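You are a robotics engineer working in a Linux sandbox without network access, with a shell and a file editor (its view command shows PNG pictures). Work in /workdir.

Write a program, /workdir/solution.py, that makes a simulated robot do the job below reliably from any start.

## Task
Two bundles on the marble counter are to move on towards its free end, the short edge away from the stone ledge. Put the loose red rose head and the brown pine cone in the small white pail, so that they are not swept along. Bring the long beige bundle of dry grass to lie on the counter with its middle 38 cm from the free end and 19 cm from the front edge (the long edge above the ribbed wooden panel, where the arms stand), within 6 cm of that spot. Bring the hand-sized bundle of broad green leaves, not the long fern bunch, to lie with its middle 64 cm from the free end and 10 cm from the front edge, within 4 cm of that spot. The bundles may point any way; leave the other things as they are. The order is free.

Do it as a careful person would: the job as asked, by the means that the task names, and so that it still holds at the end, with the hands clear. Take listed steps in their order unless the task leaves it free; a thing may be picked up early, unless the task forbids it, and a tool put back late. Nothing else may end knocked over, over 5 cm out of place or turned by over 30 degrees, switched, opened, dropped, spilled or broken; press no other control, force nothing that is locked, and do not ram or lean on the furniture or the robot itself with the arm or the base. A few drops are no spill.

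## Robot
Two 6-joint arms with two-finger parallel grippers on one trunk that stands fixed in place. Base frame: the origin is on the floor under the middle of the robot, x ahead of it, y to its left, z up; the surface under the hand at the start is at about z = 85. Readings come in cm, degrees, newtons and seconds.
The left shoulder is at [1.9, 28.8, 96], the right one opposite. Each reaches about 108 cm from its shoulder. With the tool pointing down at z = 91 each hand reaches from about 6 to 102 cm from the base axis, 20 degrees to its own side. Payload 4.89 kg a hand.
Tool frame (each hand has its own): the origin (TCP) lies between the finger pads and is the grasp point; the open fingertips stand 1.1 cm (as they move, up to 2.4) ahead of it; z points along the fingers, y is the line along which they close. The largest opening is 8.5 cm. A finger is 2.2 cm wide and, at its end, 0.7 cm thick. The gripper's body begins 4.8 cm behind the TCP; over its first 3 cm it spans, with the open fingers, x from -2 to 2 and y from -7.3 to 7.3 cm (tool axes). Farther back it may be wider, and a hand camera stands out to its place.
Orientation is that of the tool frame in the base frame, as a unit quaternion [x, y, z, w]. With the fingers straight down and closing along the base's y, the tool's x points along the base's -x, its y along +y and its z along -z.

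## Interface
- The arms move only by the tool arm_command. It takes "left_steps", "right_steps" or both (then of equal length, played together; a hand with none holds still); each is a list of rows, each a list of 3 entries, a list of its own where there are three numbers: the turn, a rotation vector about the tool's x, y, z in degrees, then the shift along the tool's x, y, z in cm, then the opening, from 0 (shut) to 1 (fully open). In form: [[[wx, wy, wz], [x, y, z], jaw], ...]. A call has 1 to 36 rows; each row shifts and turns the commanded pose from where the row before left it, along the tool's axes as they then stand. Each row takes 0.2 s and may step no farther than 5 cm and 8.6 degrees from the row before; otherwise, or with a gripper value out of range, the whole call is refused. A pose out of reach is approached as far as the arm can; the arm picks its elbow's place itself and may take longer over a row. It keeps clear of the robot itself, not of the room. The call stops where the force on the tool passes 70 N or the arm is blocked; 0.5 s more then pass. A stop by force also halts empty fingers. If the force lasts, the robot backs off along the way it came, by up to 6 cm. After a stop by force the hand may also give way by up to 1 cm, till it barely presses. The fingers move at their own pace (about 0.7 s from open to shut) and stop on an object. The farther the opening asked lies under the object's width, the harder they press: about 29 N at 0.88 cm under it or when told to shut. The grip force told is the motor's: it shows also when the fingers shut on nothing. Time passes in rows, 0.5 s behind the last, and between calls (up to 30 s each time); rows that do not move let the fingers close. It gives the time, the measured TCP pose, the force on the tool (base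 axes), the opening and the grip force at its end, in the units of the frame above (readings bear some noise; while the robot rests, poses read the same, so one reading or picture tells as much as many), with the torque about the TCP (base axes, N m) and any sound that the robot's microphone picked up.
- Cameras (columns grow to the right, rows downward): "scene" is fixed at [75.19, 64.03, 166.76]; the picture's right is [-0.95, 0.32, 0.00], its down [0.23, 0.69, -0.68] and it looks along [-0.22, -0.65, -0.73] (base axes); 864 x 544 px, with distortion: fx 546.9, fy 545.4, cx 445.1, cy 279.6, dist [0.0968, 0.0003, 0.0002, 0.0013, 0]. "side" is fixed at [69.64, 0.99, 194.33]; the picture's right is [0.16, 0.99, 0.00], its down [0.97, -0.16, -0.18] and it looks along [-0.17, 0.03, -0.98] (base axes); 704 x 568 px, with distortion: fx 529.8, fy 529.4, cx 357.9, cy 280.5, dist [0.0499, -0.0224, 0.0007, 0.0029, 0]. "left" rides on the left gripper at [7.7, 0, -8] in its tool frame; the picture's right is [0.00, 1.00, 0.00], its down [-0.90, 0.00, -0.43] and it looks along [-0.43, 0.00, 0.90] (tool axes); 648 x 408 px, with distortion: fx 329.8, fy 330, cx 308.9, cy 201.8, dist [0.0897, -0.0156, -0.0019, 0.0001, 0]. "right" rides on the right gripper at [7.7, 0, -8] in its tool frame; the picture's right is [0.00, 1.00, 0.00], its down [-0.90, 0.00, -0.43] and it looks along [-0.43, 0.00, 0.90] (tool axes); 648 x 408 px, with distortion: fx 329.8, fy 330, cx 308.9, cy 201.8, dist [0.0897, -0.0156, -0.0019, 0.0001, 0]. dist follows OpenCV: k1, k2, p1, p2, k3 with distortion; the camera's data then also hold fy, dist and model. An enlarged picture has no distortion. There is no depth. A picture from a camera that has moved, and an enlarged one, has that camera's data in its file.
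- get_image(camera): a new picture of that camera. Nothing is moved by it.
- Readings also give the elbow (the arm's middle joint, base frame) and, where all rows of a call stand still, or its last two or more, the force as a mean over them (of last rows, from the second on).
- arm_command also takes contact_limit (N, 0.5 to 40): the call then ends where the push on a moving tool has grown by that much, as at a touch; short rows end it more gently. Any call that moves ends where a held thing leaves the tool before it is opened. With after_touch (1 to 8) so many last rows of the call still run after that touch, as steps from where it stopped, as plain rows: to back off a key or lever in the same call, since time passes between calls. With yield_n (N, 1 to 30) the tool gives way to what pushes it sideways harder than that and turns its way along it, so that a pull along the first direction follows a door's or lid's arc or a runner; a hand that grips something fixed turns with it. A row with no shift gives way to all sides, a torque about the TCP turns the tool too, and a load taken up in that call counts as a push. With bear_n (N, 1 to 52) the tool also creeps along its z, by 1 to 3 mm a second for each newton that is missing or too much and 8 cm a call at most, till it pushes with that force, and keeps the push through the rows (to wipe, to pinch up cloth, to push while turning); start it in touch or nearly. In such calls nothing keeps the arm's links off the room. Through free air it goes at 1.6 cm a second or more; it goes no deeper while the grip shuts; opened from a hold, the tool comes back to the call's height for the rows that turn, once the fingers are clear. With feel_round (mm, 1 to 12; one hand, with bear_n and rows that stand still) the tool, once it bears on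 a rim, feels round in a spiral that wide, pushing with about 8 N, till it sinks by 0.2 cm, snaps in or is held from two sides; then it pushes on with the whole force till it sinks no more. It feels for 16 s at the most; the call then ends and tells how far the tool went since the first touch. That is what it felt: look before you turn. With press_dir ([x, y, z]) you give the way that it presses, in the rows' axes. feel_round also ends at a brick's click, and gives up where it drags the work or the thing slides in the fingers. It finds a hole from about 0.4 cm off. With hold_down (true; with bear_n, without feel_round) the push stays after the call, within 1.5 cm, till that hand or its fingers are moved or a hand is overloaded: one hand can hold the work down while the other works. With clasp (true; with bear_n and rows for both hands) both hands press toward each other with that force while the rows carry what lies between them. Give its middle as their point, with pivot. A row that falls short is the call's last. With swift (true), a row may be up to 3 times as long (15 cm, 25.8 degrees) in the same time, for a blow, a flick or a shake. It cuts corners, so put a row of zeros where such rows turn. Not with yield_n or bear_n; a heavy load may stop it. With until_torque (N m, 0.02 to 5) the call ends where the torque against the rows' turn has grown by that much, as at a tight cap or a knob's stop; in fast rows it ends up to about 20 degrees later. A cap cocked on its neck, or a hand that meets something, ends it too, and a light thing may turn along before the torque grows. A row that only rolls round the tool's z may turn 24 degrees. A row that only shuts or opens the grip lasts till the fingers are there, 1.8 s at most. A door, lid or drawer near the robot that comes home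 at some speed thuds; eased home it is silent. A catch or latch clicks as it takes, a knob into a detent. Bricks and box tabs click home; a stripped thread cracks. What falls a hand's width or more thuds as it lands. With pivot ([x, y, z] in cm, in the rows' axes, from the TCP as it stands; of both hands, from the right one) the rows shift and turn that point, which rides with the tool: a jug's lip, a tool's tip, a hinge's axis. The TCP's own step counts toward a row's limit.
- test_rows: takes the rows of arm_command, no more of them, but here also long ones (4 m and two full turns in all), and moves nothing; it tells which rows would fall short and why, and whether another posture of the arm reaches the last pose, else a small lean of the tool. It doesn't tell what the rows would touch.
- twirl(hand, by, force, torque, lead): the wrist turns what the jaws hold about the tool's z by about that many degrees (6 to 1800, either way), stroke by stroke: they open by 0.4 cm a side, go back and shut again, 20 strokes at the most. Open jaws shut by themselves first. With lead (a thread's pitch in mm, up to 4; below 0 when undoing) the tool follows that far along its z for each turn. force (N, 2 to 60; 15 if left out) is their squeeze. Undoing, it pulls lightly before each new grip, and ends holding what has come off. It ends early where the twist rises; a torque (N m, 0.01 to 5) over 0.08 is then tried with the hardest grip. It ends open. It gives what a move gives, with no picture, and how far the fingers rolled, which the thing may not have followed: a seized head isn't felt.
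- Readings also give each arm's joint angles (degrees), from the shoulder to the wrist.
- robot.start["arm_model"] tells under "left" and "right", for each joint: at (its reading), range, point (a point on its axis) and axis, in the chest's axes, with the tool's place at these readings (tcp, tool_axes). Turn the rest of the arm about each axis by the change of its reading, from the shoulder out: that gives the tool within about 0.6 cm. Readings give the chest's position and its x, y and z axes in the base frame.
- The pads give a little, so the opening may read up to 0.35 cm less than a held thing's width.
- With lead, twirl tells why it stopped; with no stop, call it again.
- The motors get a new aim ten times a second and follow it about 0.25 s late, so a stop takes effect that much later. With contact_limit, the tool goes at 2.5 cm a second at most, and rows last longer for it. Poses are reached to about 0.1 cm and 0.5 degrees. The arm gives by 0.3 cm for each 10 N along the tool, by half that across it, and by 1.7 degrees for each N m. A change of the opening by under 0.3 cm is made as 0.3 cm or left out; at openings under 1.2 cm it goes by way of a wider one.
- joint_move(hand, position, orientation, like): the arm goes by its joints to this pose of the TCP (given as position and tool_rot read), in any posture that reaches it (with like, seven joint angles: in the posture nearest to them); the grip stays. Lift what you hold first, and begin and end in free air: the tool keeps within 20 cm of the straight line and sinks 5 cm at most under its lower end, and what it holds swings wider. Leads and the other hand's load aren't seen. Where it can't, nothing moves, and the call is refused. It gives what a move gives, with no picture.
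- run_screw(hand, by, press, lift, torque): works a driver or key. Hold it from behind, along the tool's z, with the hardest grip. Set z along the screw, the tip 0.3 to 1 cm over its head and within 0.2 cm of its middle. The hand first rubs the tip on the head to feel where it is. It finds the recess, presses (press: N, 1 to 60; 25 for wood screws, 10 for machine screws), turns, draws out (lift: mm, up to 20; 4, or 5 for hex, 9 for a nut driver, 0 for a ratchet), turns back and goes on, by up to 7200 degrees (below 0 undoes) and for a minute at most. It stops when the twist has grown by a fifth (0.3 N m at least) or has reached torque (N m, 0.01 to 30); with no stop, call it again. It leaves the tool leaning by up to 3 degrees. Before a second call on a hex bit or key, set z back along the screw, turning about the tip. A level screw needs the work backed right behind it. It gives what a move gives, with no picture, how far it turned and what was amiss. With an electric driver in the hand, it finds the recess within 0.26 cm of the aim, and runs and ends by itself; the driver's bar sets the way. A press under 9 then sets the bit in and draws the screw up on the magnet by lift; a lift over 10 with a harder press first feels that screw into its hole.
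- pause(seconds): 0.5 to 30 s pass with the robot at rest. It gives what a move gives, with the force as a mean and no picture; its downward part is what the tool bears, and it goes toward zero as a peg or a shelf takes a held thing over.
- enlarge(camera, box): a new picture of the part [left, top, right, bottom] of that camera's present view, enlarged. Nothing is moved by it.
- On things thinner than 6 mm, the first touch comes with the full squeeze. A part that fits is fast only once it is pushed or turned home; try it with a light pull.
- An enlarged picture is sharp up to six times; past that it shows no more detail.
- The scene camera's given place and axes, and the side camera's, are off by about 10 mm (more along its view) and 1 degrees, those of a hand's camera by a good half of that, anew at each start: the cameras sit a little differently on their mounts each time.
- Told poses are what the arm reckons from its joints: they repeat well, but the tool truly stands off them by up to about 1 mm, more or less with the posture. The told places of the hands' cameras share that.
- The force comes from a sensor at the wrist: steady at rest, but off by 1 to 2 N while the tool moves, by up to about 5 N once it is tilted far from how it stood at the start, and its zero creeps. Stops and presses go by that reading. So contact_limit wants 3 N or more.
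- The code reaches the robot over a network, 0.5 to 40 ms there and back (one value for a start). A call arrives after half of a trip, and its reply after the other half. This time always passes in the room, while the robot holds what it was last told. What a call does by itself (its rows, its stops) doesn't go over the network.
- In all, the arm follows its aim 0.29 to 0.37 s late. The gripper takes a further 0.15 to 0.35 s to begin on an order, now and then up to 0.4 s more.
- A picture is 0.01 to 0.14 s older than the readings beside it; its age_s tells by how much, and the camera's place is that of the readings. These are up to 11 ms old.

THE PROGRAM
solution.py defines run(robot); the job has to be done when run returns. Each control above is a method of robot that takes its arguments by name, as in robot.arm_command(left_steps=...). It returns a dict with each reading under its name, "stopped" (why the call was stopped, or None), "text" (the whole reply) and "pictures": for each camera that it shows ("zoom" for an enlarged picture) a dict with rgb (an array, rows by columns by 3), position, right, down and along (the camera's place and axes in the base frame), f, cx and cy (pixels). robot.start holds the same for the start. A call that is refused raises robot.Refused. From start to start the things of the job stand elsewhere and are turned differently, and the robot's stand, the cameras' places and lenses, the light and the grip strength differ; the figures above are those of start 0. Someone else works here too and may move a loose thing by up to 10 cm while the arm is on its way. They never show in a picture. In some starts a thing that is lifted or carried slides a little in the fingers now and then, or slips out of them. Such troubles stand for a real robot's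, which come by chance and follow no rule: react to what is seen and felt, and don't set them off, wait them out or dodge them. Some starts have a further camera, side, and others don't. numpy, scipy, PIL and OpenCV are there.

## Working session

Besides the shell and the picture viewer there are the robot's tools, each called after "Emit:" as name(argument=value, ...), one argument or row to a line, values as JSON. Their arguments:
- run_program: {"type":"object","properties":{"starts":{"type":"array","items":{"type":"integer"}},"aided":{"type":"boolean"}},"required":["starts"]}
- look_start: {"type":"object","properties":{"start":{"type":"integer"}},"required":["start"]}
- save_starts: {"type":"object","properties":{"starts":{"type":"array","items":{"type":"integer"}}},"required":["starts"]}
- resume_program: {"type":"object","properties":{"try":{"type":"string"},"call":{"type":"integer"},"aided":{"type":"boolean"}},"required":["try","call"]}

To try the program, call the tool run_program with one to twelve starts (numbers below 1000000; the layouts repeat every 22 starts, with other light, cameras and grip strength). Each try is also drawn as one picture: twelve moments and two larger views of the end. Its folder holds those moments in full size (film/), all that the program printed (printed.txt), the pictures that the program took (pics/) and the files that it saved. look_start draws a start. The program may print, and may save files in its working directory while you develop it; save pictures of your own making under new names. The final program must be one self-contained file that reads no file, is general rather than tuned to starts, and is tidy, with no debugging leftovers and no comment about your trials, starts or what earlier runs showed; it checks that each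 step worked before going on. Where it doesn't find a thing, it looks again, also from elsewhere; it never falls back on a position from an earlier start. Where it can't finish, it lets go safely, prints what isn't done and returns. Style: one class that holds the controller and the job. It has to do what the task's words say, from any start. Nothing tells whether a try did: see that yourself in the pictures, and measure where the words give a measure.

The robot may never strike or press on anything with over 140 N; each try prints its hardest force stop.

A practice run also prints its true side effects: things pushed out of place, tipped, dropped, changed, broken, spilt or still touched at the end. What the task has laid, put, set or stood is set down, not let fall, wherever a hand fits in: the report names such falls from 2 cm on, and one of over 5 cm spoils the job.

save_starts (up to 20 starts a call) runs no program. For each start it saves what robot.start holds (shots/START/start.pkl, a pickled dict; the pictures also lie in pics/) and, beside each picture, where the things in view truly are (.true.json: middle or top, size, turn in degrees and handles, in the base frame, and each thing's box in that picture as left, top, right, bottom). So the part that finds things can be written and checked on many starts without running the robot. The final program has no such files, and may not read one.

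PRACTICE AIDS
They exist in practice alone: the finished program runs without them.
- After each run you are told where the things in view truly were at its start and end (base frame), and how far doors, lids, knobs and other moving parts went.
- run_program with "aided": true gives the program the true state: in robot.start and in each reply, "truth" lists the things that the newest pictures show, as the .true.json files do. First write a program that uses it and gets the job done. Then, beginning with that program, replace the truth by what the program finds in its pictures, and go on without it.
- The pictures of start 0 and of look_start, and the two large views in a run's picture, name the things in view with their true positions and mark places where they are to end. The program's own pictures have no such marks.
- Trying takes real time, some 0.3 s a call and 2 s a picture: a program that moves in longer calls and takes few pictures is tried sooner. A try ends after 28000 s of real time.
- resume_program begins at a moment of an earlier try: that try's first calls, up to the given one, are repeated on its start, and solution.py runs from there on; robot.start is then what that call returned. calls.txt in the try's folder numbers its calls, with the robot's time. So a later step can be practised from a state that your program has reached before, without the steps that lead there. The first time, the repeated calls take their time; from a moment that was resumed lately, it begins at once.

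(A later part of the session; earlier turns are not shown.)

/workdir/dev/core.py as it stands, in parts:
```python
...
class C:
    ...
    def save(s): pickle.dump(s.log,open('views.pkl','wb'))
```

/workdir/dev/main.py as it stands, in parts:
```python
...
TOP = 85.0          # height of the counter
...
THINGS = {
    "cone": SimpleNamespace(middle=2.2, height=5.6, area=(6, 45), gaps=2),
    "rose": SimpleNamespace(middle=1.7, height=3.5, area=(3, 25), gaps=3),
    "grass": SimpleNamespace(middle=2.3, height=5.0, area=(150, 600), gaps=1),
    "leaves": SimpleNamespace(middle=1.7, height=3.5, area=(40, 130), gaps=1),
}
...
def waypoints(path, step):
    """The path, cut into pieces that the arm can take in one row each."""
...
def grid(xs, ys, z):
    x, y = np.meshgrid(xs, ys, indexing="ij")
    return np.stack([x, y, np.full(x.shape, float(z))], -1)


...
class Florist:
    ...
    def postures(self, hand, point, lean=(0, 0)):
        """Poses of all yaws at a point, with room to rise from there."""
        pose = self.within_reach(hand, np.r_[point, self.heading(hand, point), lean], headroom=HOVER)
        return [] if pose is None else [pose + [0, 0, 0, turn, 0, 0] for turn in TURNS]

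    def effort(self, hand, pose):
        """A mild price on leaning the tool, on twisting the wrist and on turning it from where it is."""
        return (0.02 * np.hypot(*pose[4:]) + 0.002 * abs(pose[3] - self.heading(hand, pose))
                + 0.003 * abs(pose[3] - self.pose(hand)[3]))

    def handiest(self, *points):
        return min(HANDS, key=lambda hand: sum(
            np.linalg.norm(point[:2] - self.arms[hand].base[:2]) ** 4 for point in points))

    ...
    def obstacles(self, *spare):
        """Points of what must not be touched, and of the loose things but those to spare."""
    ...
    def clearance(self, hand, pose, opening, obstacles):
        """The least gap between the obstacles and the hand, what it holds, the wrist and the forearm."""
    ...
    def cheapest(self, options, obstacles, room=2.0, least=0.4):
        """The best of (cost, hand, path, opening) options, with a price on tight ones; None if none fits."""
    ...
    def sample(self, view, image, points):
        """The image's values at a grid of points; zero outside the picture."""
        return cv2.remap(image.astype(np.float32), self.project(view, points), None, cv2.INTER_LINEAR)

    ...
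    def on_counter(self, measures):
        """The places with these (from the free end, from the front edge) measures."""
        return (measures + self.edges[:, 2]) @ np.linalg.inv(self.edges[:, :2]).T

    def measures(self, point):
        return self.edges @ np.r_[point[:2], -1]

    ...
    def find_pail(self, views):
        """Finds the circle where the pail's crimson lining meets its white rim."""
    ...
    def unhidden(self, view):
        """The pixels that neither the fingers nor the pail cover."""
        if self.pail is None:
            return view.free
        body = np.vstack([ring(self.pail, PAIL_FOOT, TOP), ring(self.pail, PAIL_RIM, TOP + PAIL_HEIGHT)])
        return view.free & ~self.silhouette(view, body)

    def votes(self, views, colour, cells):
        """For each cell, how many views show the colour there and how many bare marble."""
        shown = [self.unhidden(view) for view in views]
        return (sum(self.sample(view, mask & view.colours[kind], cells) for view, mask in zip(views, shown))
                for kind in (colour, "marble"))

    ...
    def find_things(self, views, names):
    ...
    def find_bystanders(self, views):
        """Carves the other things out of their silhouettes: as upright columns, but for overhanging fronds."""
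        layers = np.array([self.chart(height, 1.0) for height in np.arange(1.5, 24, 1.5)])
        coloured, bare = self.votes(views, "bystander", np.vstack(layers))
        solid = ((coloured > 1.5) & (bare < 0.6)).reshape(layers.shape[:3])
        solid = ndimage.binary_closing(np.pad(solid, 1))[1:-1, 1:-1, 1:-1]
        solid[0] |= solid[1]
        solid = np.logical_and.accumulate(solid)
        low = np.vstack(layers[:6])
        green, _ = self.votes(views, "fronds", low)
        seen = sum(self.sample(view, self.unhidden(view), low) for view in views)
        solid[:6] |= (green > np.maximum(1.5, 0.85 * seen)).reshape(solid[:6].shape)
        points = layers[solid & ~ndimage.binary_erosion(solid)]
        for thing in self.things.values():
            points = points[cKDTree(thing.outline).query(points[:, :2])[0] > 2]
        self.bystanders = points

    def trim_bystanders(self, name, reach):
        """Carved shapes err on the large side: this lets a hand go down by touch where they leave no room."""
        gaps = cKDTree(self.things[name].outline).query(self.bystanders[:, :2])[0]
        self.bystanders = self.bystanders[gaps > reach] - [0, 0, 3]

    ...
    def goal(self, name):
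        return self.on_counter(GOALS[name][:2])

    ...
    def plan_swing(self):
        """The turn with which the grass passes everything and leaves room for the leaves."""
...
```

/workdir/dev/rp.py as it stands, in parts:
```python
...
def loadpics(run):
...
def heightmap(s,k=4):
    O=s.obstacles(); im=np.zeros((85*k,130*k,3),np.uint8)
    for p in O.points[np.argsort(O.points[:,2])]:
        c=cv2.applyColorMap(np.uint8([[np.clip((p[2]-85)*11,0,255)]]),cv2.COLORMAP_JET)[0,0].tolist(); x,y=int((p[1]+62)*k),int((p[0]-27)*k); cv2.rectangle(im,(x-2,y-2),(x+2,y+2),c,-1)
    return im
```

```bash
cd /workdir; sed -n 720,990p dev/main.py
```

```text
    def level(self, name):
        """The height at which to take a small thing so that the fingertips pass over what it lies on."""
        if not self.perched(name):
            return TOP + 1.8
        return self.things[name].middle[2] + (1.3, 1.9, 0.7)[len(self.failures(name)) % 3]

    def low_poses(self, hands, point, opening):
        """The ways to bring a hand down to a point, as (cost, hand, pose)."""
        for hand, (size, way) in itertools.product(hands, LEANS):
            for pose in self.postures(hand, point, size * unit(way)):
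                low = self.clear_of_counter(pose, opening)
                shortfall = np.linalg.norm(low[:3] - point)
                if shortfall < 1.6 and np.hypot(*low[4:]) < 60:
                    yield self.effort(hand, low) + 2 * shortfall, hand, low

    def grips(self, name, misfit, usual):
        """The options to close round a small thing, for the hands that can take it to the pail."""
        point, failures = np.r_[self.things[name].middle[:2], self.level(name)], self.failures(name)
        hands = [hand for hand in HANDS if self.cheapest(self.releases(hand, 4.0), self.obstacles(), room=1.2)]
        for opening in (OPEN, 7.2, 6.0):
            for cost, hand, pose in self.low_poses(hands, point, opening):
                askew = misfit(attitude(pose)[:2, 1])
                if name == "cone" and askew > 1.5 and np.hypot(*pose[4:]) > 10:
                    continue
                repeats = sum(abs(wrap(2 * (yaw - pose[3]))) < 40 for yaw in failures)
                yield (cost + askew + repeats + 0.3 * (OPEN - opening) + 2 * (hand != usual), hand,
                       [backed(pose) + [0, 0, 8, 0, 0, 0], backed(pose), pose], opening)

    def nudges(self, name, obstacles):
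        """The options to push a small thing into the open; each path leads back to where the push begins."""
        thing, level = self.things[name], self.level(name)
        for way in map(unit, range(0, 360, 30)):
            track = thing.middle + np.arange(2, 11, 2)[:, None] * np.r_[way, 0]
            gaps = obstacles.tree.query(track)[0]
            if gaps.min() < 1.5 or self.measures(track[-1]).min() < 6:
                continue
            rear = thing.middle[:2] + (min((thing.outline - thing.middle[:2]) @ way) - 2.3) * way
            for cost, hand, pose in self.low_poses(HANDS, np.r_[rear, level], 1.5):
                end = pose + np.r_[10 * way, 0, 0, 0, 0]
                if pose[4:] @ way > -12 and self.stretch(hand, backed(end)) < 0.99:
                    yield (cost + 3 * way[0] - min(gaps[-1], 7), hand,
                           [backed(end), end, pose, backed(pose), pose], 1.5)

    def nudge(self, name, plan):
        above, end = plan.path[:2]
        self.approach(name, plan)
        self.move(plan.hand, [end, above], step=0.5, contact_limit=4)

    def take_hold(self, name, plan):
        """Grips a small thing and lifts it a little."""
        hand, middle = plan.hand, self.things[name].middle
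        self.approach(name, plan, within=0.4)
        if self.shows(self.look(hand), name, ring(middle, 1.0, middle[2])) < 0.3:
            raise RuntimeError("it is not between the fingers")
        if name == "rose":
            self.squeeze_gently(hand)
        else:
            self.squeeze(hand, 4.6, 2.2)
        if self.perched(name) and self.state[hand + "_grip_width"] > 4.3:
            raise RuntimeError("the fingers met what it lies on")
        self.taken_from[hand] = plan.pose
        del self.things[name]
        self.move(hand, [backed(plan.pose)], step=1.2, within=2.0)

    def releases(self, hand, width):
        """The options to open a little in the pail's mouth; the lower the better."""
        return [(self.effort(hand, pose) - 0.3 * depth, hand, [backed(pose), pose], width + SLACK)
                for depth in np.arange(-1, 5, 0.5) for pose in self.postures(hand, self.pail - [0, 0, depth])]

    def plan_release(self, hand):
        return self.choose(self.releases(hand, self.state[hand + "_grip_width"]), self.obstacles(), room=1.2).pose

    def carry_low(self, hand, release):
        """Keeps close to the counter as far as the pail's near side, where a thing cannot drop out of reach."""
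        start, options = self.pose(hand), []
        start[2] = max(start[2], TOP + 10)
        for side, radius, detour in itertools.product((0, -25, 25), (12, 14, 17), (0, 4, 8, 12)):
            beside = np.r_[self.pail[:2] + radius * unit(180 + side), TOP + 10, release[3:]]
            midway = (start + beside) / 2
            midway[:2] += detour * unit(bearing(midway[:2] - self.pail[:2]))
            if max(self.stretch(hand, pose) for pose in (start, midway, beside)) < 0.99:
                options.append((0.02 * abs(side) + 0.3 * radius + 0.1 * detour, hand, [start, midway, beside],
                                self.state[hand + "_grip_width"]))
        plan = self.cheapest(options, self.obstacles(), room=2.5)
        if plan:
            self.move(hand, plan.path, step=3.5)

    def put_in_pail(self, hand):
        release = self.plan_release(hand)
        self.carry_low(hand, release)
        for _ in range(4):
            aim = self.pail
            self.travel(hand, backed(release, 10), step=3.5, room=2)
            if not (self.find_pail([self.look(hand)]) or self.find_pail([self.look_at(hand, aim, (0, 0, 22))])):
                break
            if np.linalg.norm(self.pail - aim) < 0.8:
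                release[:3] += self.pail - aim
                self.move(hand, [backed(release), release], step=0.5, contact_limit=4)
                self.let_go(hand, SLACK)
                self.set_jaw(hand, OPEN)
                return
            release = self.plan_release(hand)
        raise RuntimeError("the pail is no longer where it was seen")

    def stow(self, name):
        """Puts a small thing in the pail or, where it cannot be gripped, pushes it into the open."""
        if name not in self.things or self.pail is None:
            raise RuntimeError("it or the pail has not been found")
        usual = self.take_turn(self.handiest(self.things[name].middle, self.pail))
        misfit = self.misfit(name, self.inspect(usual, name))
        for least in (0.4, 0.1):
            obstacles, push = self.obstacles(name, *self.beneath(name)), None
            grip = self.cheapest(self.grips(name, misfit, usual), obstacles, least=least)
            if not grip or len(self.failures(name)) % 4 == 3:
                push = self.cheapest(self.nudges(name, obstacles), obstacles, least=least)
            if grip or push:
                break
            self.trim_bystanders(name, 2)
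        else:
            raise RuntimeError("there is no room for a hand")
        self.tried.append((self.things[name].middle, (push or grip).pose[3]))
        if push:
            self.nudge(name, push)
        else:
            self.take_hold(name, grip)
            self.put_in_pail(grip.hand)

    def goal(self, name):
        return self.on_counter(GOALS[name][:2])

    def error(self, name):
        """How far a bundle lies from its goal."""
        if name not in self.things:
            return np.inf
        return np.linalg.norm(self.things[name].middle[:2] - self.goal(name))

    def plan_swing(self):
        """The turn with which the grass passes everything and leaves room for the leaves."""
        grass, goal = self.things["grass"], self.goal("grass")
        obstacles, body = self.obstacles("grass"), grass.outline[::20] - grass.middle[:2]

        def price(swing):
            sweep = np.array([body @ rotation([0, 0, share * swing])[:2, :2].T + (1 - share) * grass.middle[:2]
                              + share * goal for share in np.linspace(0.2, 1, 5)])
            gaps, nearest = obstacles.tree.query(np.insert(sweep, 2, TOP + 2, axis=-1))
            crowding = np.maximum(0, 3 - gaps - 4 * obstacles.give[nearest]).max(1).sum()
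            room = np.linalg.norm(sweep[-1] - self.goal("leaves"), axis=1).min()
            return 0.05 * abs(swing) + crowding + max(0, 10 - room)

        return min(range(-40, 41, 2), key=price)

    def slide_grass(self):
        """Takes the grass near its middle and slides it over the counter to its goal."""
        grass, goal, swing = self.things["grass"], self.goal("grass"), self.plan_swing()
        hand = self.handiest(grass.middle, goal)
        places = (grass.outline - grass.middle[:2]) @ grass.axis

        def carried(grip):
            arm = rotation([0, 0, swing])[:2, :2] @ (grip[:2] - grass.middle[:2])
            return np.r_[goal + arm, grip[2] + 0.2, grip[3] + swing, 0, 0]

        options = []
        for place, flip, opening in itertools.product(range(-12, 13, 3), (0, 180), (OPEN, 7.5)):
            point = grass.outline[abs(places - place) < 2].mean(0)
            heading = self.heading(hand, point)
            turn = wrap(bearing(grass.axis) + flip - heading)
            grip = self.clear_of_counter(np.r_[point, TOP + 2.6, heading + turn, 0, 0], opening)
            if max(abs(turn), abs(carried(grip)[3] - self.heading(hand, carried(grip)))) < 160:
                cost = self.effort(hand, grip) + 0.1 * abs(place) + 0.3 * (OPEN - opening)
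                options.append((cost, hand, [backed(grip), grip], opening))
        plan = self.choose(options, self.obstacles("grass"))
        self.approach("grass", plan)
        self.squeeze(hand, 6.6, 0.5)
        self.move(hand, [plan.pose + [0, 0, 0.2, 0, 0, 0], carried(plan.pose)], step=0.5, contact_limit=15)
        self.let_go(hand, 2.5)

    def slide_leaves(self):
        """Lays two fingertips lightly on the leaves and slides them forwards, clear of the grass, and to their goal."""
        goal = self.goal("leaves")
        hand = self.take_turn(self.handiest(self.things["leaves"].middle, goal))
        self.inspect(hand, "leaves")
        middle = self.things["leaves"].middle
        from_end, from_front = self.measures(middle)
        stops = (self.on_counter([from_end, min(from_front, GOALS["leaves"][1])]), goal)
        shifts = [np.r_[stop - middle[:2], 0, 0, 0, 0] for stop in stops]
        options = [(self.effort(hand, pose), hand, [pose + shifts[1], pose + shifts[0], pose], 2.5)
                   for pose in self.postures(hand, np.r_[middle[:2], TOP + 8.5])]
        plan = self.cheapest(options, self.obstacles("leaves"), room=4)
        if not plan:
            self.trim_bystanders("leaves", 5)
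            plan = self.choose(options, self.obstacles("leaves"), room=4)
        self.approach("leaves", plan)
        if not self.feel_down(hand, backed(plan.pose, -4), 0.15):
            raise RuntimeError("the fingers met nothing")
        touch = self.pose(hand)
        self.move(hand, [touch, touch + shifts[0], touch + shifts[1]], step=0.5, within=2.0, bear_n=5)
        self.move(hand, [backed(self.pose(hand))], step=2)

    # ---- The job ----

    def recover(self):
        """Sets down what a hand still holds, lets go and draws back."""
        for hand in HANDS:
            origin = self.taken_from.pop(hand, None)
            if origin is not None:
                self.travel(hand, backed(origin), step=3)
                self.feel_down(hand, origin, 0.5)
            if self.pose(hand)[2] < TOP + PAIL_HEIGHT + 3:
                self.let_go(hand, SLACK)
            self.park(hand)

    def attempt(self, step, *arguments):
        """Runs a step; if it fails, says why and makes the hands safe."""
        try:
            return step(*arguments)
        except (RuntimeError, self.robot.Refused) as trouble:
            print(" ".join([step.__name__, *(word for word in arguments if isinstance(word, str))]) + ":", trouble)
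        try:
            self.recover()
        except (RuntimeError, self.robot.Refused) as trouble:
            print("recover:", trouble)
        return None

    def fill_pail(self, name):
        for count in range(TRIES):
            self.attempt(self.stow, name)
            if self.attempt(self.in_pail, name, (0, 3, -3)[count % 3]):
                self.things.pop(name, None)
                return True
            self.attempt(self.take_stock, [name, *(other for other in self.things if other != name)])
        return False

    def move_bundles(self):
        """Moves and measures the bundles until both lie well within their tolerances."""
        steps, tries = {"grass": self.slide_grass, "leaves": self.slide_leaves}, dict.fromkeys(GOALS, 0)
        while True:
            self.attempt(self.take_stock, list(GOALS))
            astray = [name for name, (_, _, tolerance) in GOALS.items()
                      if self.error(name) > 0.4 * tolerance and tries[name] < TRIES]
            if not astray:
                return
            name = min(astray, key=tries.get)
            tries[name] += 1
            if name in self.things:
                self.attempt(steps[name])

    def work(self):
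        for shift in (0, 5, -5):
            if self.edges is None:
                self.attempt(self.find_counter, shift)
        if self.edges is None:
            print("Not done: the counter's edges were not found, so nothing was moved.")
            return
        outside = ["cone", "rose"]
        for _ in range(2):
            outside = [name for name in outside if not self.fill_pail(name)]
            self.move_bundles()
            self.false_leads.clear()
            if not outside:
                break
        self.attempt(self.recover)
        undone = [f"the {name} is not in the pail" for name in outside]
        undone += [f"the bundle of {name} is not at its place" for name, (_, _, tolerance) in GOALS.items()
                   if self.error(name) > tolerance]
        print("Not done: " + "; ".join(undone) + "." if undone else "Done.")


def run(robot):
    Florist(robot).work()
```

```bash
cd /workdir; ls dev/*.py | tr '\n' ' '; echo; cat dev/c8.py; cat dev/rp.py; cat dev/bench2.py; ls runs 2>/dev/null | tail -20; ls
```

```text
dev/base.py dev/bench.py dev/bench2.py dev/c1.py dev/c2.py dev/c3.py dev/c4.py dev/c5.py dev/c6.py dev/c7.py dev/c8.py dev/col.py dev/core.py dev/e1.py dev/e2.py dev/e3.py dev/e4.py dev/e5.py dev/e6.py dev/e7.py dev/fmap.py dev/lmap.py dev/main.py dev/main_v015.py dev/main_v016.py dev/main_v018.py dev/main_v022.py dev/main_v024.py dev/mont.py dev/mv.py dev/off.py dev/p1.py dev/p2.py dev/p3.py dev/p4.py dev/probe.py dev/probe2.py dev/prof.py dev/q1.py dev/r1.py dev/reach.py dev/rose.py dev/rp.py dev/shape.py dev/sm.py dev/summ.py dev/tail.py dev/tile.py dev/vw.py 
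import sys; sys.path.insert(0,'dev')
from rp import *
from multiprocessing import Pool
def areas(s,view):
    if not s.find_pail([view]): return None
    mouth=s.silhouette(view,ring(s.pail,PAIL_MOUTH-0.4,s.pail[2])); red,blue,light=np.moveaxis(view.tone,-1,0)
    R=view.colours['rose in pail']
    def A(m): return s.sample(view,ndimage.binary_opening(m&mouth&view.free,iterations=2),s.chart(2.5)).sum()*CELL**2
    return [A(R)]+[A(R|((red<t)&(blue<-0.1))) for t in (-0.05,0.05)]+[A(view.colours['cone in pail'])]
def one(run):
    out=[]
    if os.path.exists(f'runs/{run}/views.pkl') and os.path.exists(f'runs/{run}/cal.pkl'):
        V,s,look=load(f'runs/{run}/views.pkl'); s.mount,s.edges=pickle.load(open(f'runs/{run}/cal.pkl','rb'))
        C=[(i,w) for i,w in enumerate(V) if w['tag'].endswith('in_pail')]
        for i,w in C:
            T=w['truth']; a=areas(s,look(w))
            if a is None: continue
            inside=lambda n: bool(np.linalg.norm(np.subtract(T[n]['centre'][:2],s.pail[:2]))<6) if n in T else None
            out.append((run,i,inside('rose head'),inside('pine cone'),*a))
    else:
        V,s,look,views=loadpics(run); s.find_pail(views); P=s.pail.copy()
        for i,w in enumerate(V):
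            s.state={**s.robot.start,**w['read']}; p=s.pose(w['cam'])
            if np.linalg.norm(p[:2]-P[:2])<7 and 110.8<p[2]<114:
                a=areas(s,look(w))
                if a: out.append((run,i,None,None,*a))
    return out
if __name__=='__main__':
    runs=[os.path.basename(r) for r in sorted(glob.glob('runs/01[5-8]_*')+glob.glob('runs/02[2-6]_*'))]
    with Pool() as P: R=sum(P.map(one,runs,1),[])
    pickle.dump(R,open('dev/pailviews.pkl','wb'))
    A=np.array([r[4:] for r in R]); print(len(R))
    for nm,sel in (('rose in',[r[2] is True for r in R]),('rose out',[r[2] is False for r in R]),('unknown',[r[2] is None for r in R])):
        print(nm,sum(sel)); 
        for k in range(3): print('  ',k,np.histogram(A[sel][:,k],[0,0.05,0.3,0.6,1,1.5,1.8,2.5,4,99])[0])
    for nm,sel in (('cone in',[r[3] is True for r in R]),('cone out',[r[3] is False for r in R])): print(nm,np.histogram(A[sel][:,3],[0,0.05,1,2,3.6,5,99])[0])
    for r in R:
        if 0.2<r[6]<3: print(r[:4],np.round(r[4:],1))
import sys,json,os; sys.path.insert(0,'dev')
from off import *
from PIL import Image
CAM=np.array([[0,1,0],[-0.9026,0,-0.4305],[-0.4305,0,0.9026]])
def loadpics(run):
    r=Fake(pickle.load(open('shots/0/start.pkl','rb'))); s=Florist(r); V=[]
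    for f in sorted(glob.glob(f'runs/{run}/pics/*.json')):
        n,cam=os.path.basename(f)[:-5].split('_')[:2]
        if int(n)==0 or cam not in HANDS or 'true' in f: continue
        d=json.load(open(f)); d['rgb']=np.array(Image.open(f[:-5]+'.png').convert('RGB'))
        R=np.array([d['right'],d['down'],d['along']]).T@CAM
        V.append(dict(n=int(n),cam=cam,pic=d,read={cam+'_position':np.array(d['position'])-R@[7.7,0,-8],cam+'_tool_rot':Rotation.from_matrix(R).as_quat(),cam+'_grip_width':8.5}))
    def look(w):
        s.state={**r.start,**w['read']}; r.pic=w['pic']; return s.look(w['cam'])
    views=[look(w) for w in V[:10]]; s.calibrate(views)
    s.edges=np.array([s.find_edge(views,(0,1),(35,85),(44,88)),s.find_edge(views,(-1,0),(-55,-15),(-35,45))-[0,0,TRIM]])
    return V,s,look,views
def heightmap(s,k=4):
    O=s.obstacles(); im=np.zeros((85*k,130*k,3),np.uint8)
    for p in O.points[np.argsort(O.points[:,2])]:
        c=cv2.applyColorMap(np.uint8([[np.clip((p[2]-85)*11,0,255)]]),cv2.COLORMAP_JET)[0,0].tolist(); x,y=int((p[1]+62)*k),int((p[0]-27)*k); cv2.rectangle(im,(x-2,y-2),(x+2,y+2),c,-1)
    return im

def HOOK(job,L):
    rng=np.random.default_rng(int(abs(L.start['left_position'][0])*1000+abs(L.start['left_position'][1])*37))
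    job.find_counter(0); goal=job.goal; a=rng.uniform(-85,-40); d=rng.uniform(6,10)*unit(a)
    target=job.things['leaves'].middle[:2]+d
    job.goal=lambda n: target if n=='leaves' else goal(n)
    job.attempt(job.slide_leaves); job.goal=goal
    job.take_stock(['leaves','grass']); print('moved by',np.round(d,1),'now',L.truth['bundle of washed leaves']['centre'],'seen',job.things['leaves'].middle.round(1) if 'leaves' in job.things else None)
    job.work()
024_start141
024_start142
024_start143
024_start144
025_start145
025_start146
025_start147
025_start148
025_start149
025_start150
025_start151
025_start152
025_start153
025_start154
026_start146
026_start149
026_start151
027_start0
027_start1
027_start2
dev
pics
runs
shots
solution.py
start0
```

```bash
cd /workdir; cat dev/off.py; ls runs/025_start151 runs/025_start151/pics | head -60; cat runs/025_start151/printed.txt; cat runs/025_start151/pics/000_side.true.json 2>/dev/null | head -80
```

```text
import sys,pickle,glob,time; sys.path.insert(0,'dev')
from main import *
np.set_printoptions(precision=2,suppress=True,linewidth=200)
class Fake:
    Refused=ValueError
    def __init__(s,start): s.start=start
    def get_image(s,camera): return {'pictures':{camera:s.pic}}
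def load(f):
    V=pickle.load(open(f,'rb')); r=Fake(pickle.load(open('shots/0/start.pkl','rb'))); s=Florist(r)
    def look(w):
        s.state=w['read']; r.pic=w['pic']; return s.look(w['cam'])
    return V,s,look
NAMES={'cone':'pine cone','rose':'rose head','grass':'dry grass bundle','leaves':'bundle of washed leaves'}
if __name__=='__main__':
  ims=[]
  for f in sorted(glob.glob('runs/007_*/views.pkl')):
    V,s,look=load(f); t=time.time(); views=[look(w) for w in V[:8]]
    s.survey=lambda *a: views; s.look_at=lambda *a: views[0]; s.take_turn=lambda h:h
    s.find_counter(0); T=V[7]['truth']; top=T['marble counter']['top']
    print(f[5:16],'goal',s.goal('grass')-[top[0]+5,top[1]+13],'pail',s.pail[:2]-T['dye pail']['centre'][:2],*[f"{n} {th.middle[:2]-T[NAMES[n]]['centre'][:2]} {len(th.outline)/16:.0f} {th.length:.1f}" for n,th in s.things.items()],len(s.bystanders),round(time.time()-t,1),s.plan_swing())
    im=np.zeros((85*4,130*4,3),np.uint8); O=s.obstacles()
    for p in O.points[np.argsort(O.points[:,2])]:
        c=cv2.applyColorMap(np.uint8([[(p[2]-85)*11]]),cv2.COLORMAP_JET)[0,0].tolist(); x,y=int((p[1]+62)*4),int((p[0]-27)*4); cv2.rectangle(im,(x-2,y-2),(x+2,y+2),c,-1)
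    ims.append(im)
  cv2.imwrite('dev/t.png',np.vstack([np.hstack(ims[i:i+2]) for i in range(0,8,2)]))
runs/025_start151:
calls.txt
film
film.png
pics
printed.txt
solution.py

runs/025_start151/pics:
000_left.json
000_left.png
000_right.json
000_right.png
000_scene.json
000_scene.png
000_side.json
000_side.png
002_left.json
002_left.png
003_right.json
003_right.png
005_left.json
005_left.png
006_right.json
006_right.png
009_left.json
009_left.png
010_right.json
010_right.png
012_left.json
012_left.png
013_right.json
013_right.png
016_left.json
016_left.png
017_right.json
017_right.png
021_right.json
021_right.png
023_right.json
023_right.png
027_right.json
027_right.png
029_right.json
029_right.png
052_right.json
052_right.png
056_left.json
056_left.png
057_right.json
057_right.png
059_left.json
059_left.png
060_right.json
060_right.png
063_left.json
063_left.png
064_right.json
064_right.png
066_left.json
stow cone: it slipped in the fingers
stow cone: the right hand stopped short: stopped in row 14 (right hand): the force on the tool changed by as much as was asked; the commanded pose now lies on the row's line, as far along as the tool got
Done.
```

```bash
cd /workdir; cat > dev/c9.py <<'E'
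import sys; sys.path.insert(0,'dev')
from rp import *
V,s,look,views=loadpics(sys.argv[1])
s.find_pail(views); s.find_things(views,THINGS); s.find_bystanders(views)
ims=[]
for v,w in zip(views,V):
    im=w['pic']['rgb'].copy()
    red,blue,light=np.moveaxis(v.tone,-1,0)
    m=(red<-0.05)&(blue<np.minimum(-0.25,1.4*red))
    im2=im.copy(); im2[m]=[255,0,255]
    ims.append(np.hstack([im,im2]))
Image.fromarray(np.vstack([ims[i] for i in (1,3,5,7)])).save('dev/t.png')
E
python dev/c9.py 025_start151
```

```text
(no output)
```

View /workdir/dev/t.png

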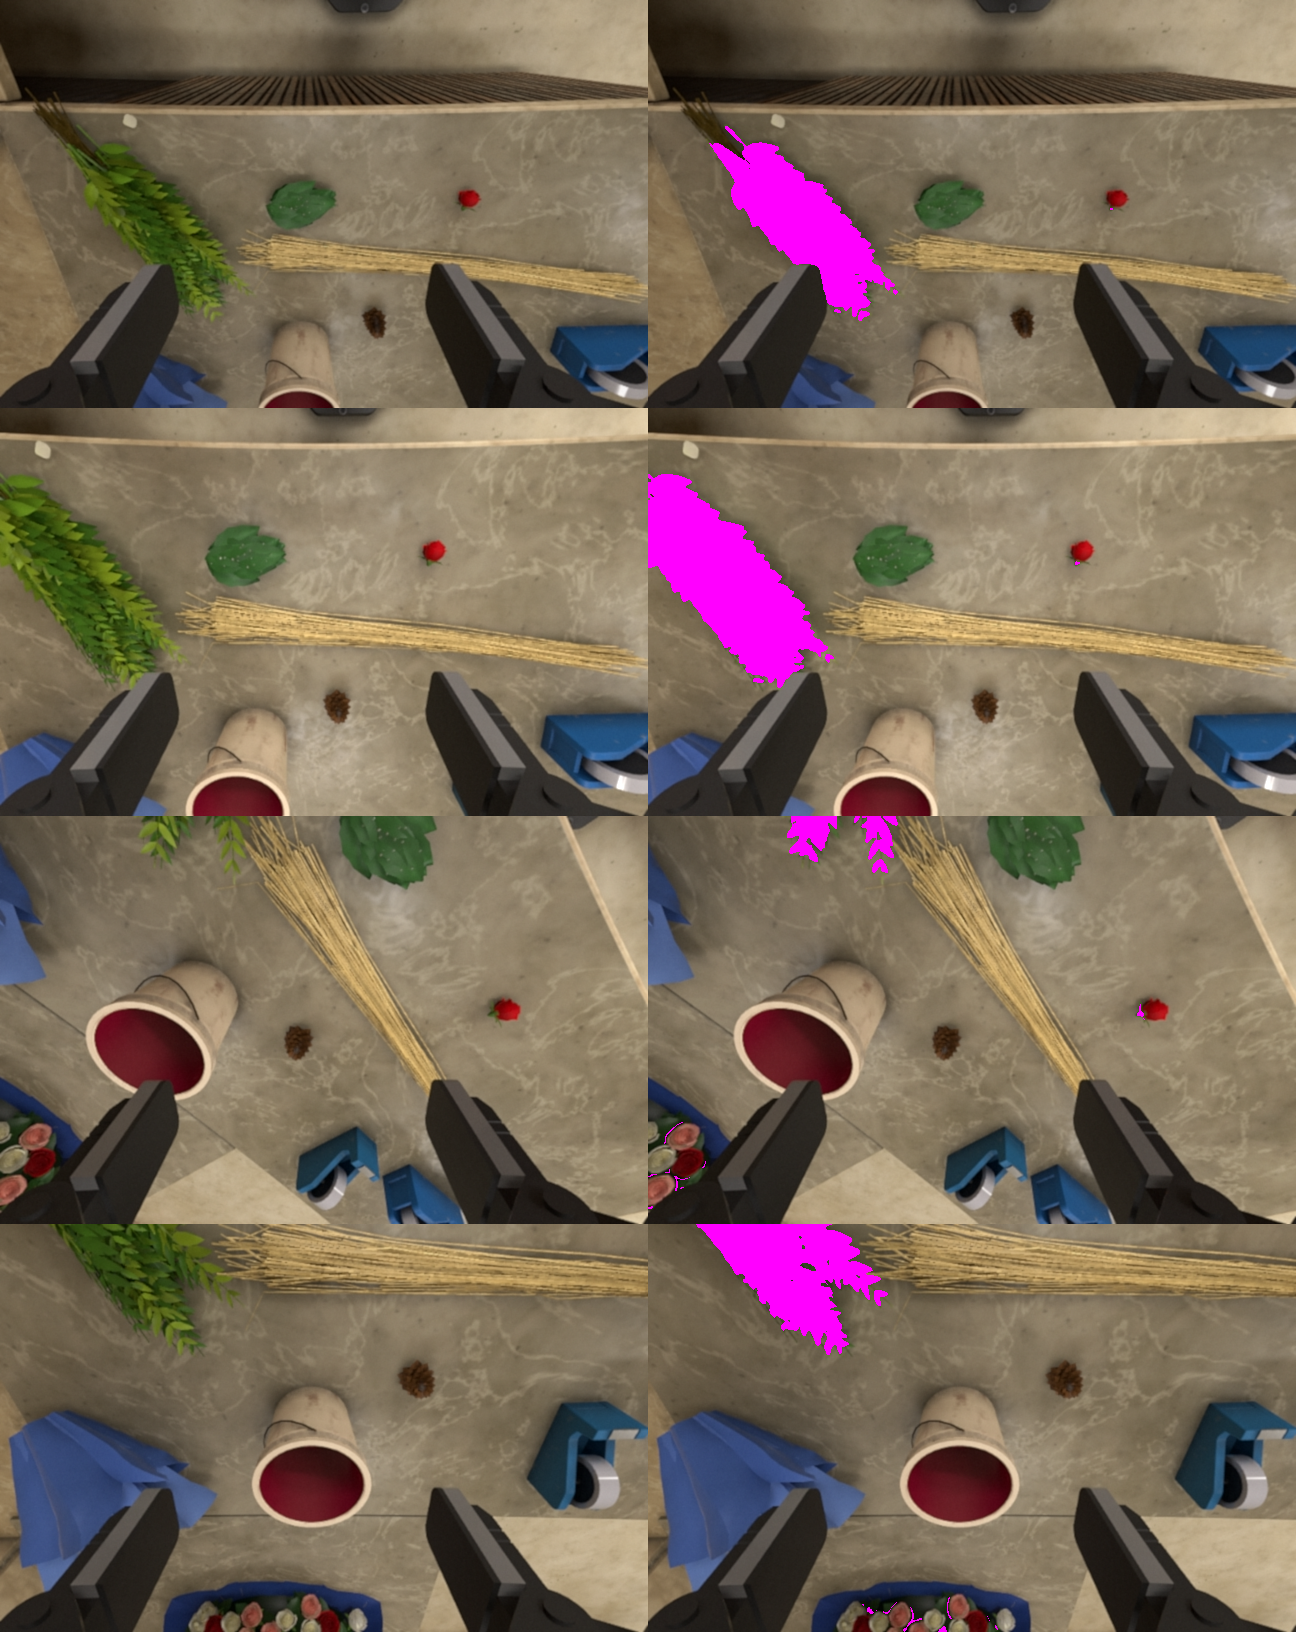

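```bash
cd /workdir; cat > dev/c9.py <<'E'
import sys; sys.path.insert(0,'dev')
from rp import *
V,s,look,views=loadpics(sys.argv[1])
s.find_pail(views); s.find_things(views,THINGS); s.find_bystanders(views)
rows=[]
for h in (1.5,3,4.5,6,7.5,9,10.5,12):
    c=grid(np.arange(45,80,0.25),np.arange(-35,0,0.25),TOP+h)
    g,_=s.votes(views,'fronds',c); seen=sum(s.sample(v,s.unhidden(v),c) for v in views)
    f=g/np.maximum(seen,1)
    im=cv2.applyColorMap(np.uint8(f*255),cv2.COLORMAP_JET); im[f>0.85]=255
    im=cv2.resize(im,None,fx=2.3,fy=2.3,interpolation=cv2.INTER_NEAREST)
    for p in s.bystanders[abs(s.bystanders[:,2]-TOP-h)<0.2]:
        cv2.circle(im,(int((p[1]+35)*9.2),int((p[0]-45)*9.2)),2,(0,0,0),-1)
    for p in s.things['grass'].outline[::5]:
        cv2.circle(im,(int((p[1]+35)*9.2),int((p[0]-45)*9.2)),1,(0,255,255),-1)
    cv2.putText(im,str(h),(5,20),0,0.7,(255,0,255),2)
    rows.append(im)
cv2.imwrite('dev/t.png',np.vstack([np.hstack(rows[:4]),np.hstack(rows[4:])]))
E
python dev/c9.py 025_start151; grep -n "row 14\|stopped" runs/025_start151/calls.txt | head; sed -n 85,110p runs/025_start151/calls.txt | cut -c1-250
```

```text
85 118.5 s arm_command
86 118.5 s get_image
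87 118.5 s get_image
88 121.7 s arm_command
89 121.7 s get_image
90 121.8 s get_image
91 125.3 s arm_command
92 127.2 s arm_command
93 127.2 s get_image
94 128.3 s arm_command
95 128.3 s get_image
96 131.4 s arm_command
97 132.9 s arm_command
98 132.9 s get_image
99 136.5 s arm_command
100 136.5 s get_image
101 138.0 s arm_command
102 139.3 s arm_command
103 140.3 s arm_command
104 141.6 s arm_command
105 142.6 s arm_command
106 144.2 s arm_command
107 145.0 s arm_command
108 145.9 s arm_command
109 146.9 s arm_command
110 148.8 s arm_command
```

View /workdir/dev/t.png

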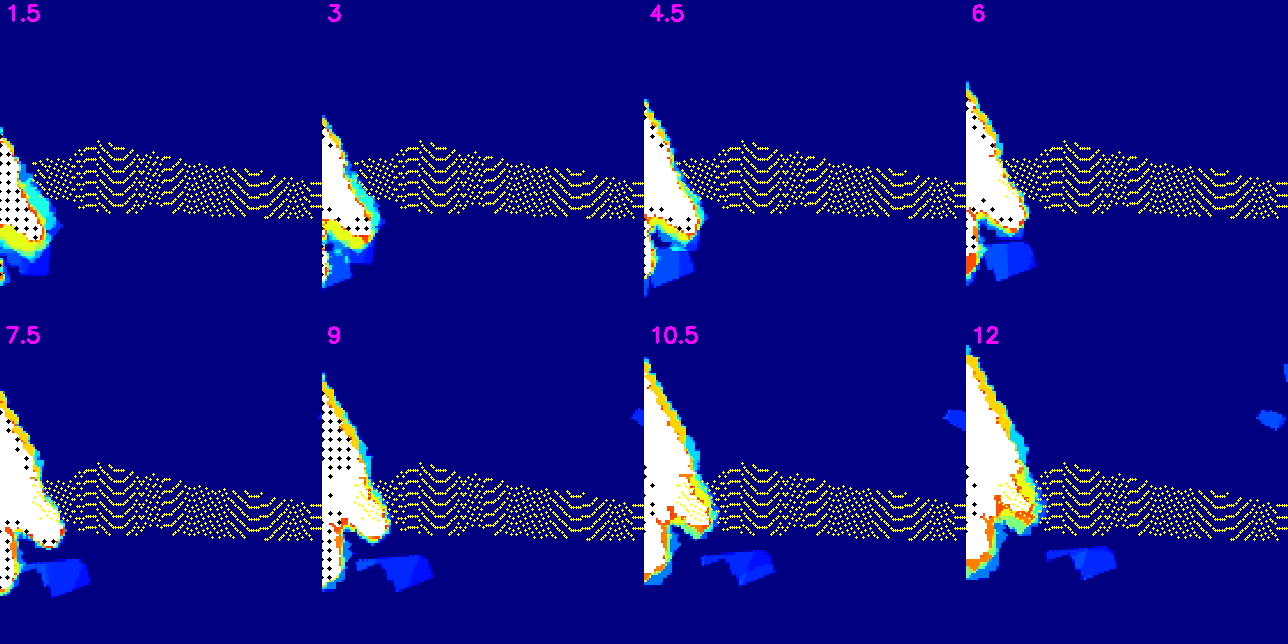

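```bash
cd /workdir; python - <<'E'
s=open('dev/main.py').read()
old=s[s.index("        low = np.vstack(layers[:6])\n"):s.index("    def trim_bystanders")]
new='''        low, fronds = np.vstack(layers[:6]), np.zeros_like(solid)
        green, _ = self.votes(views, "fronds", low)
        seen = sum(self.sample(view, self.unhidden(view), low) for view in views)
        fronds[:6] = (green > np.maximum(1.5, 0.85 * seen)).reshape(fronds[:6].shape)
        shell = (solid | fronds) & ~ndimage.binary_erosion(solid | fronds)
        for name, thing in self.things.items():
            apart = cKDTree(thing.outline).query(layers[0, ..., :2])[0] > 2
            shell &= apart | (fronds & (name == "grass"))
        self.bystanders = layers[shell]

'''
s=s.replace(old,new)
s=s.replace('"""Lays two fingertips lightly on the leaves and slides them forwards, clear of the grass, and to their goal."""','"""Lays two fingertips lightly on the leaves and slides them away from the grass, then to their goal."""')
open('dev/main.py','w').write(s)
E
cat > dev/c9.py <<'E'
import sys; sys.path.insert(0,'dev')
from rp import *
from multiprocessing import Pool
def one(run):
    V,s,look,views=loadpics(run)
    s.find_pail(views); s.find_things(views,THINGS); t=time.time(); s.find_bystanders(views); t=time.time()-t
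    out=[run,len(s.bystanders),round(t,2),s.plan_swing()]
    m=s.things['leaves'].middle; goal=s.goal('leaves'); hand=s.handiest(m,goal)
    fe,ff=s.measures(m); stops=(s.on_counter([fe,min(ff,10)]),goal); shifts=[np.r_[st-m[:2],0,0,0,0] for st in stops]
    options=[(s.effort(hand,p),hand,[p+shifts[1],p+shifts[0],p],2.5) for p in s.postures(hand,np.r_[m[:2],TOP+8.5])]
    O=s.obstacles('leaves','grass'); plan=s.cheapest(options,O,room=4)
    out.append(None if not plan else round(min(s.clearance(hand,p,2.5,O) for p in waypoints(plan.path,3)),1))
    return out,heightmap(s,3)
if __name__=='__main__':
    runs=[os.path.basename(r) for r in sorted(glob.glob('runs/02[45]_*'))]
    with Pool() as P: R=P.map(one,runs,1)
    for o,_ in R: print(o)
    ims=[r[1] for r in R][-9:]
    cv2.imwrite('dev/t.png',np.vstack([np.hstack(ims[i:i+3]) for i in range(0,9,3)]))
E
python dev/c9.py
```

```text
['024_start133', 2967, 0.48, 14, np.float64(5.9)]
['024_start134', 3220, 0.45, 14, np.float64(9.2)]
['024_start135', 3127, 0.53, 16, np.float64(9.1)]
['024_start136', 3061, 0.69, 16, np.float64(9.3)]
['024_start137', 2831, 0.5, 16, np.float64(7.4)]
['024_start138', 3174, 0.72, 16, np.float64(9.0)]
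['024_start139', 2274, 0.48, 12, np.float64(8.4)]
['024_start140', 3050, 0.44, 16, np.float64(4.6)]
['024_start141', 3373, 0.59, 16, np.float64(3.8)]
['024_start142', 3211, 0.47, 16, np.float64(9.1)]
['024_start143', 2721, 0.47, 16, np.float64(3.5)]
['024_start144', 3172, 0.79, 16, np.float64(9.8)]
['025_start145', 3058, 0.66, 14, np.float64(4.5)]
['025_start146', 3103, 0.57, 16, np.float64(5.1)]
['025_start147', 3048, 0.55, 16, np.float64(8.8)]
['025_start148', 2950, 0.52, 16, np.float64(8.1)]
['025_start149', 2928, 0.59, 16, np.float64(3.6)]
['025_start150', 3155, 0.76, 16, np.float64(3.8)]
['025_start151', 2991, 0.46, 16, np.float64(7.1)]
['025_start152', 2916, 0.69, 16, np.float64(8.6)]
['025_start153', 3005, 0.49, 16, np.float64(5.3)]
['025_start154', 3142, 0.69, 16, np.float64(4.0)]
```

View /workdir/dev/t.png

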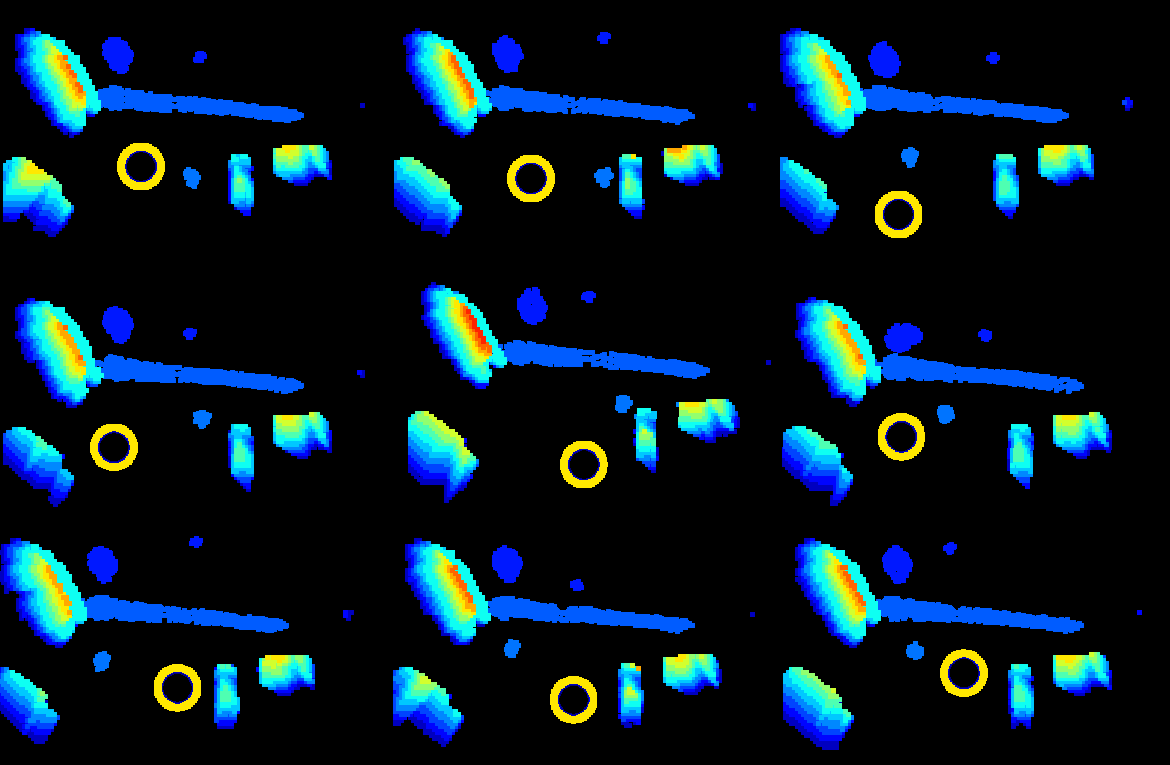

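```bash
cd /workdir; cat dev/tail.py; cat dev/main.py dev/tail.py > solution.py; python -c "import ast;ast.parse(open('solution.py').read())"
```

```text
import pickle, time, functools
class Logged:
    def __init__(s,r):
        s.r=r; s.start=r.start; s.Refused=r.Refused; s.f=open('log.txt','w'); s.views=[]; s.last=r.start; s.n=0; s.tag=[]; s.truth={}
    def say(s,*a): print(*a,file=s.f,flush=True)
    def upd(s,d):
        for t in d.get('truth') or []: s.truth[t['name']]=t
    def arm_command(s,**k):
        s.n+=1; d=s.r.arm_command(**k); s.last=d; s.upd(d)
        for h in HANDS:
            if h+'_steps' in k:
                p=np.round(s.job_pose(h,d),1).tolist()
                s.say(f"  #{s.n} t{d['clock']:.0f} {h[0]} n{len(k[h+'_steps'])} {p} ask{k[h+'_steps'][-1][2]*8.5:.2f} w{d[h+'_grip_width']} g{d[h+'_grip_force']} F{d[h+'_wrist_force']} J6 {d[h+'_joint angles'][-1]}",d['stopped'] or '')
        return d
    def job_pose(s,h,d):
        s.job.state=d; return s.job.pose(h)
    def get_image(s,camera):
        s.n+=1; d=s.r.get_image(camera=camera); s.upd(d)
        s.views.append(dict(tag='/'.join(s.tag[-2:]),n=s.n,cam=camera,pic=d['pictures'][camera],read={k:v for k,v in s.last.items() if k not in('pictures','text','truth','arm_model')},truth=dict(s.truth)))
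        s.say(f"  #{s.n} view {len(s.views)-1} {camera}"); return d
def run(robot):
    L=Logged(robot); job=Florist(L); L.job=job
    def trace(name):
        f=getattr(job,name)
        @functools.wraps(f)
        def g(*a,**k):
            L.tag.append(name); t=time.process_time()
            if name not in('shows','cheapest','find_pail'): L.say(name,*[x for x in a if isinstance(x,str)])
            try: r=f(*a,**k)
            except Exception as e: L.say(name,'RAISED',e); raise
            finally: L.tag.pop()
            if name in('shows','in_pail','plan_swing'): L.say(name,'->',r)
            if name=='cheapest' and r: L.say('choose','->',r.hand,np.round(r.pose,1).tolist(),round(r.opening,1),'gap',round(job.clearance(r.hand,r.pose,r.opening,a[1]),1),'cpu',round(time.process_time()-t,1))
            if name=='find_pail': L.say(name,r,None if job.pail is None else np.round(job.pail,1).tolist())
            if name in('take_stock','inspect'): L.say(name,'->',{n:(np.round(t.middle,1).tolist(),round(bearing(t.axis)),round(len(t.outline)/16)) for n,t in job.things.items()},{n:np.round(job.goal(n),1).tolist() for n in GOALS} if name=='take_stock' else '')
            return r
        setattr(job,name,g)
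    for n in 'find_counter take_stock inspect approach take_hold put_in_pail in_pail slide_grass slide_leaves recover shows cheapest nudge find_pail plan_swing'.split(): trace(n)
    try: HOOK(job,L) if 'HOOK' in globals() else job.work()
    finally: pickle.dump(L.views,open('views.pkl','wb')); pickle.dump((job.mount,job.edges),open('cal.pkl','wb'))
```

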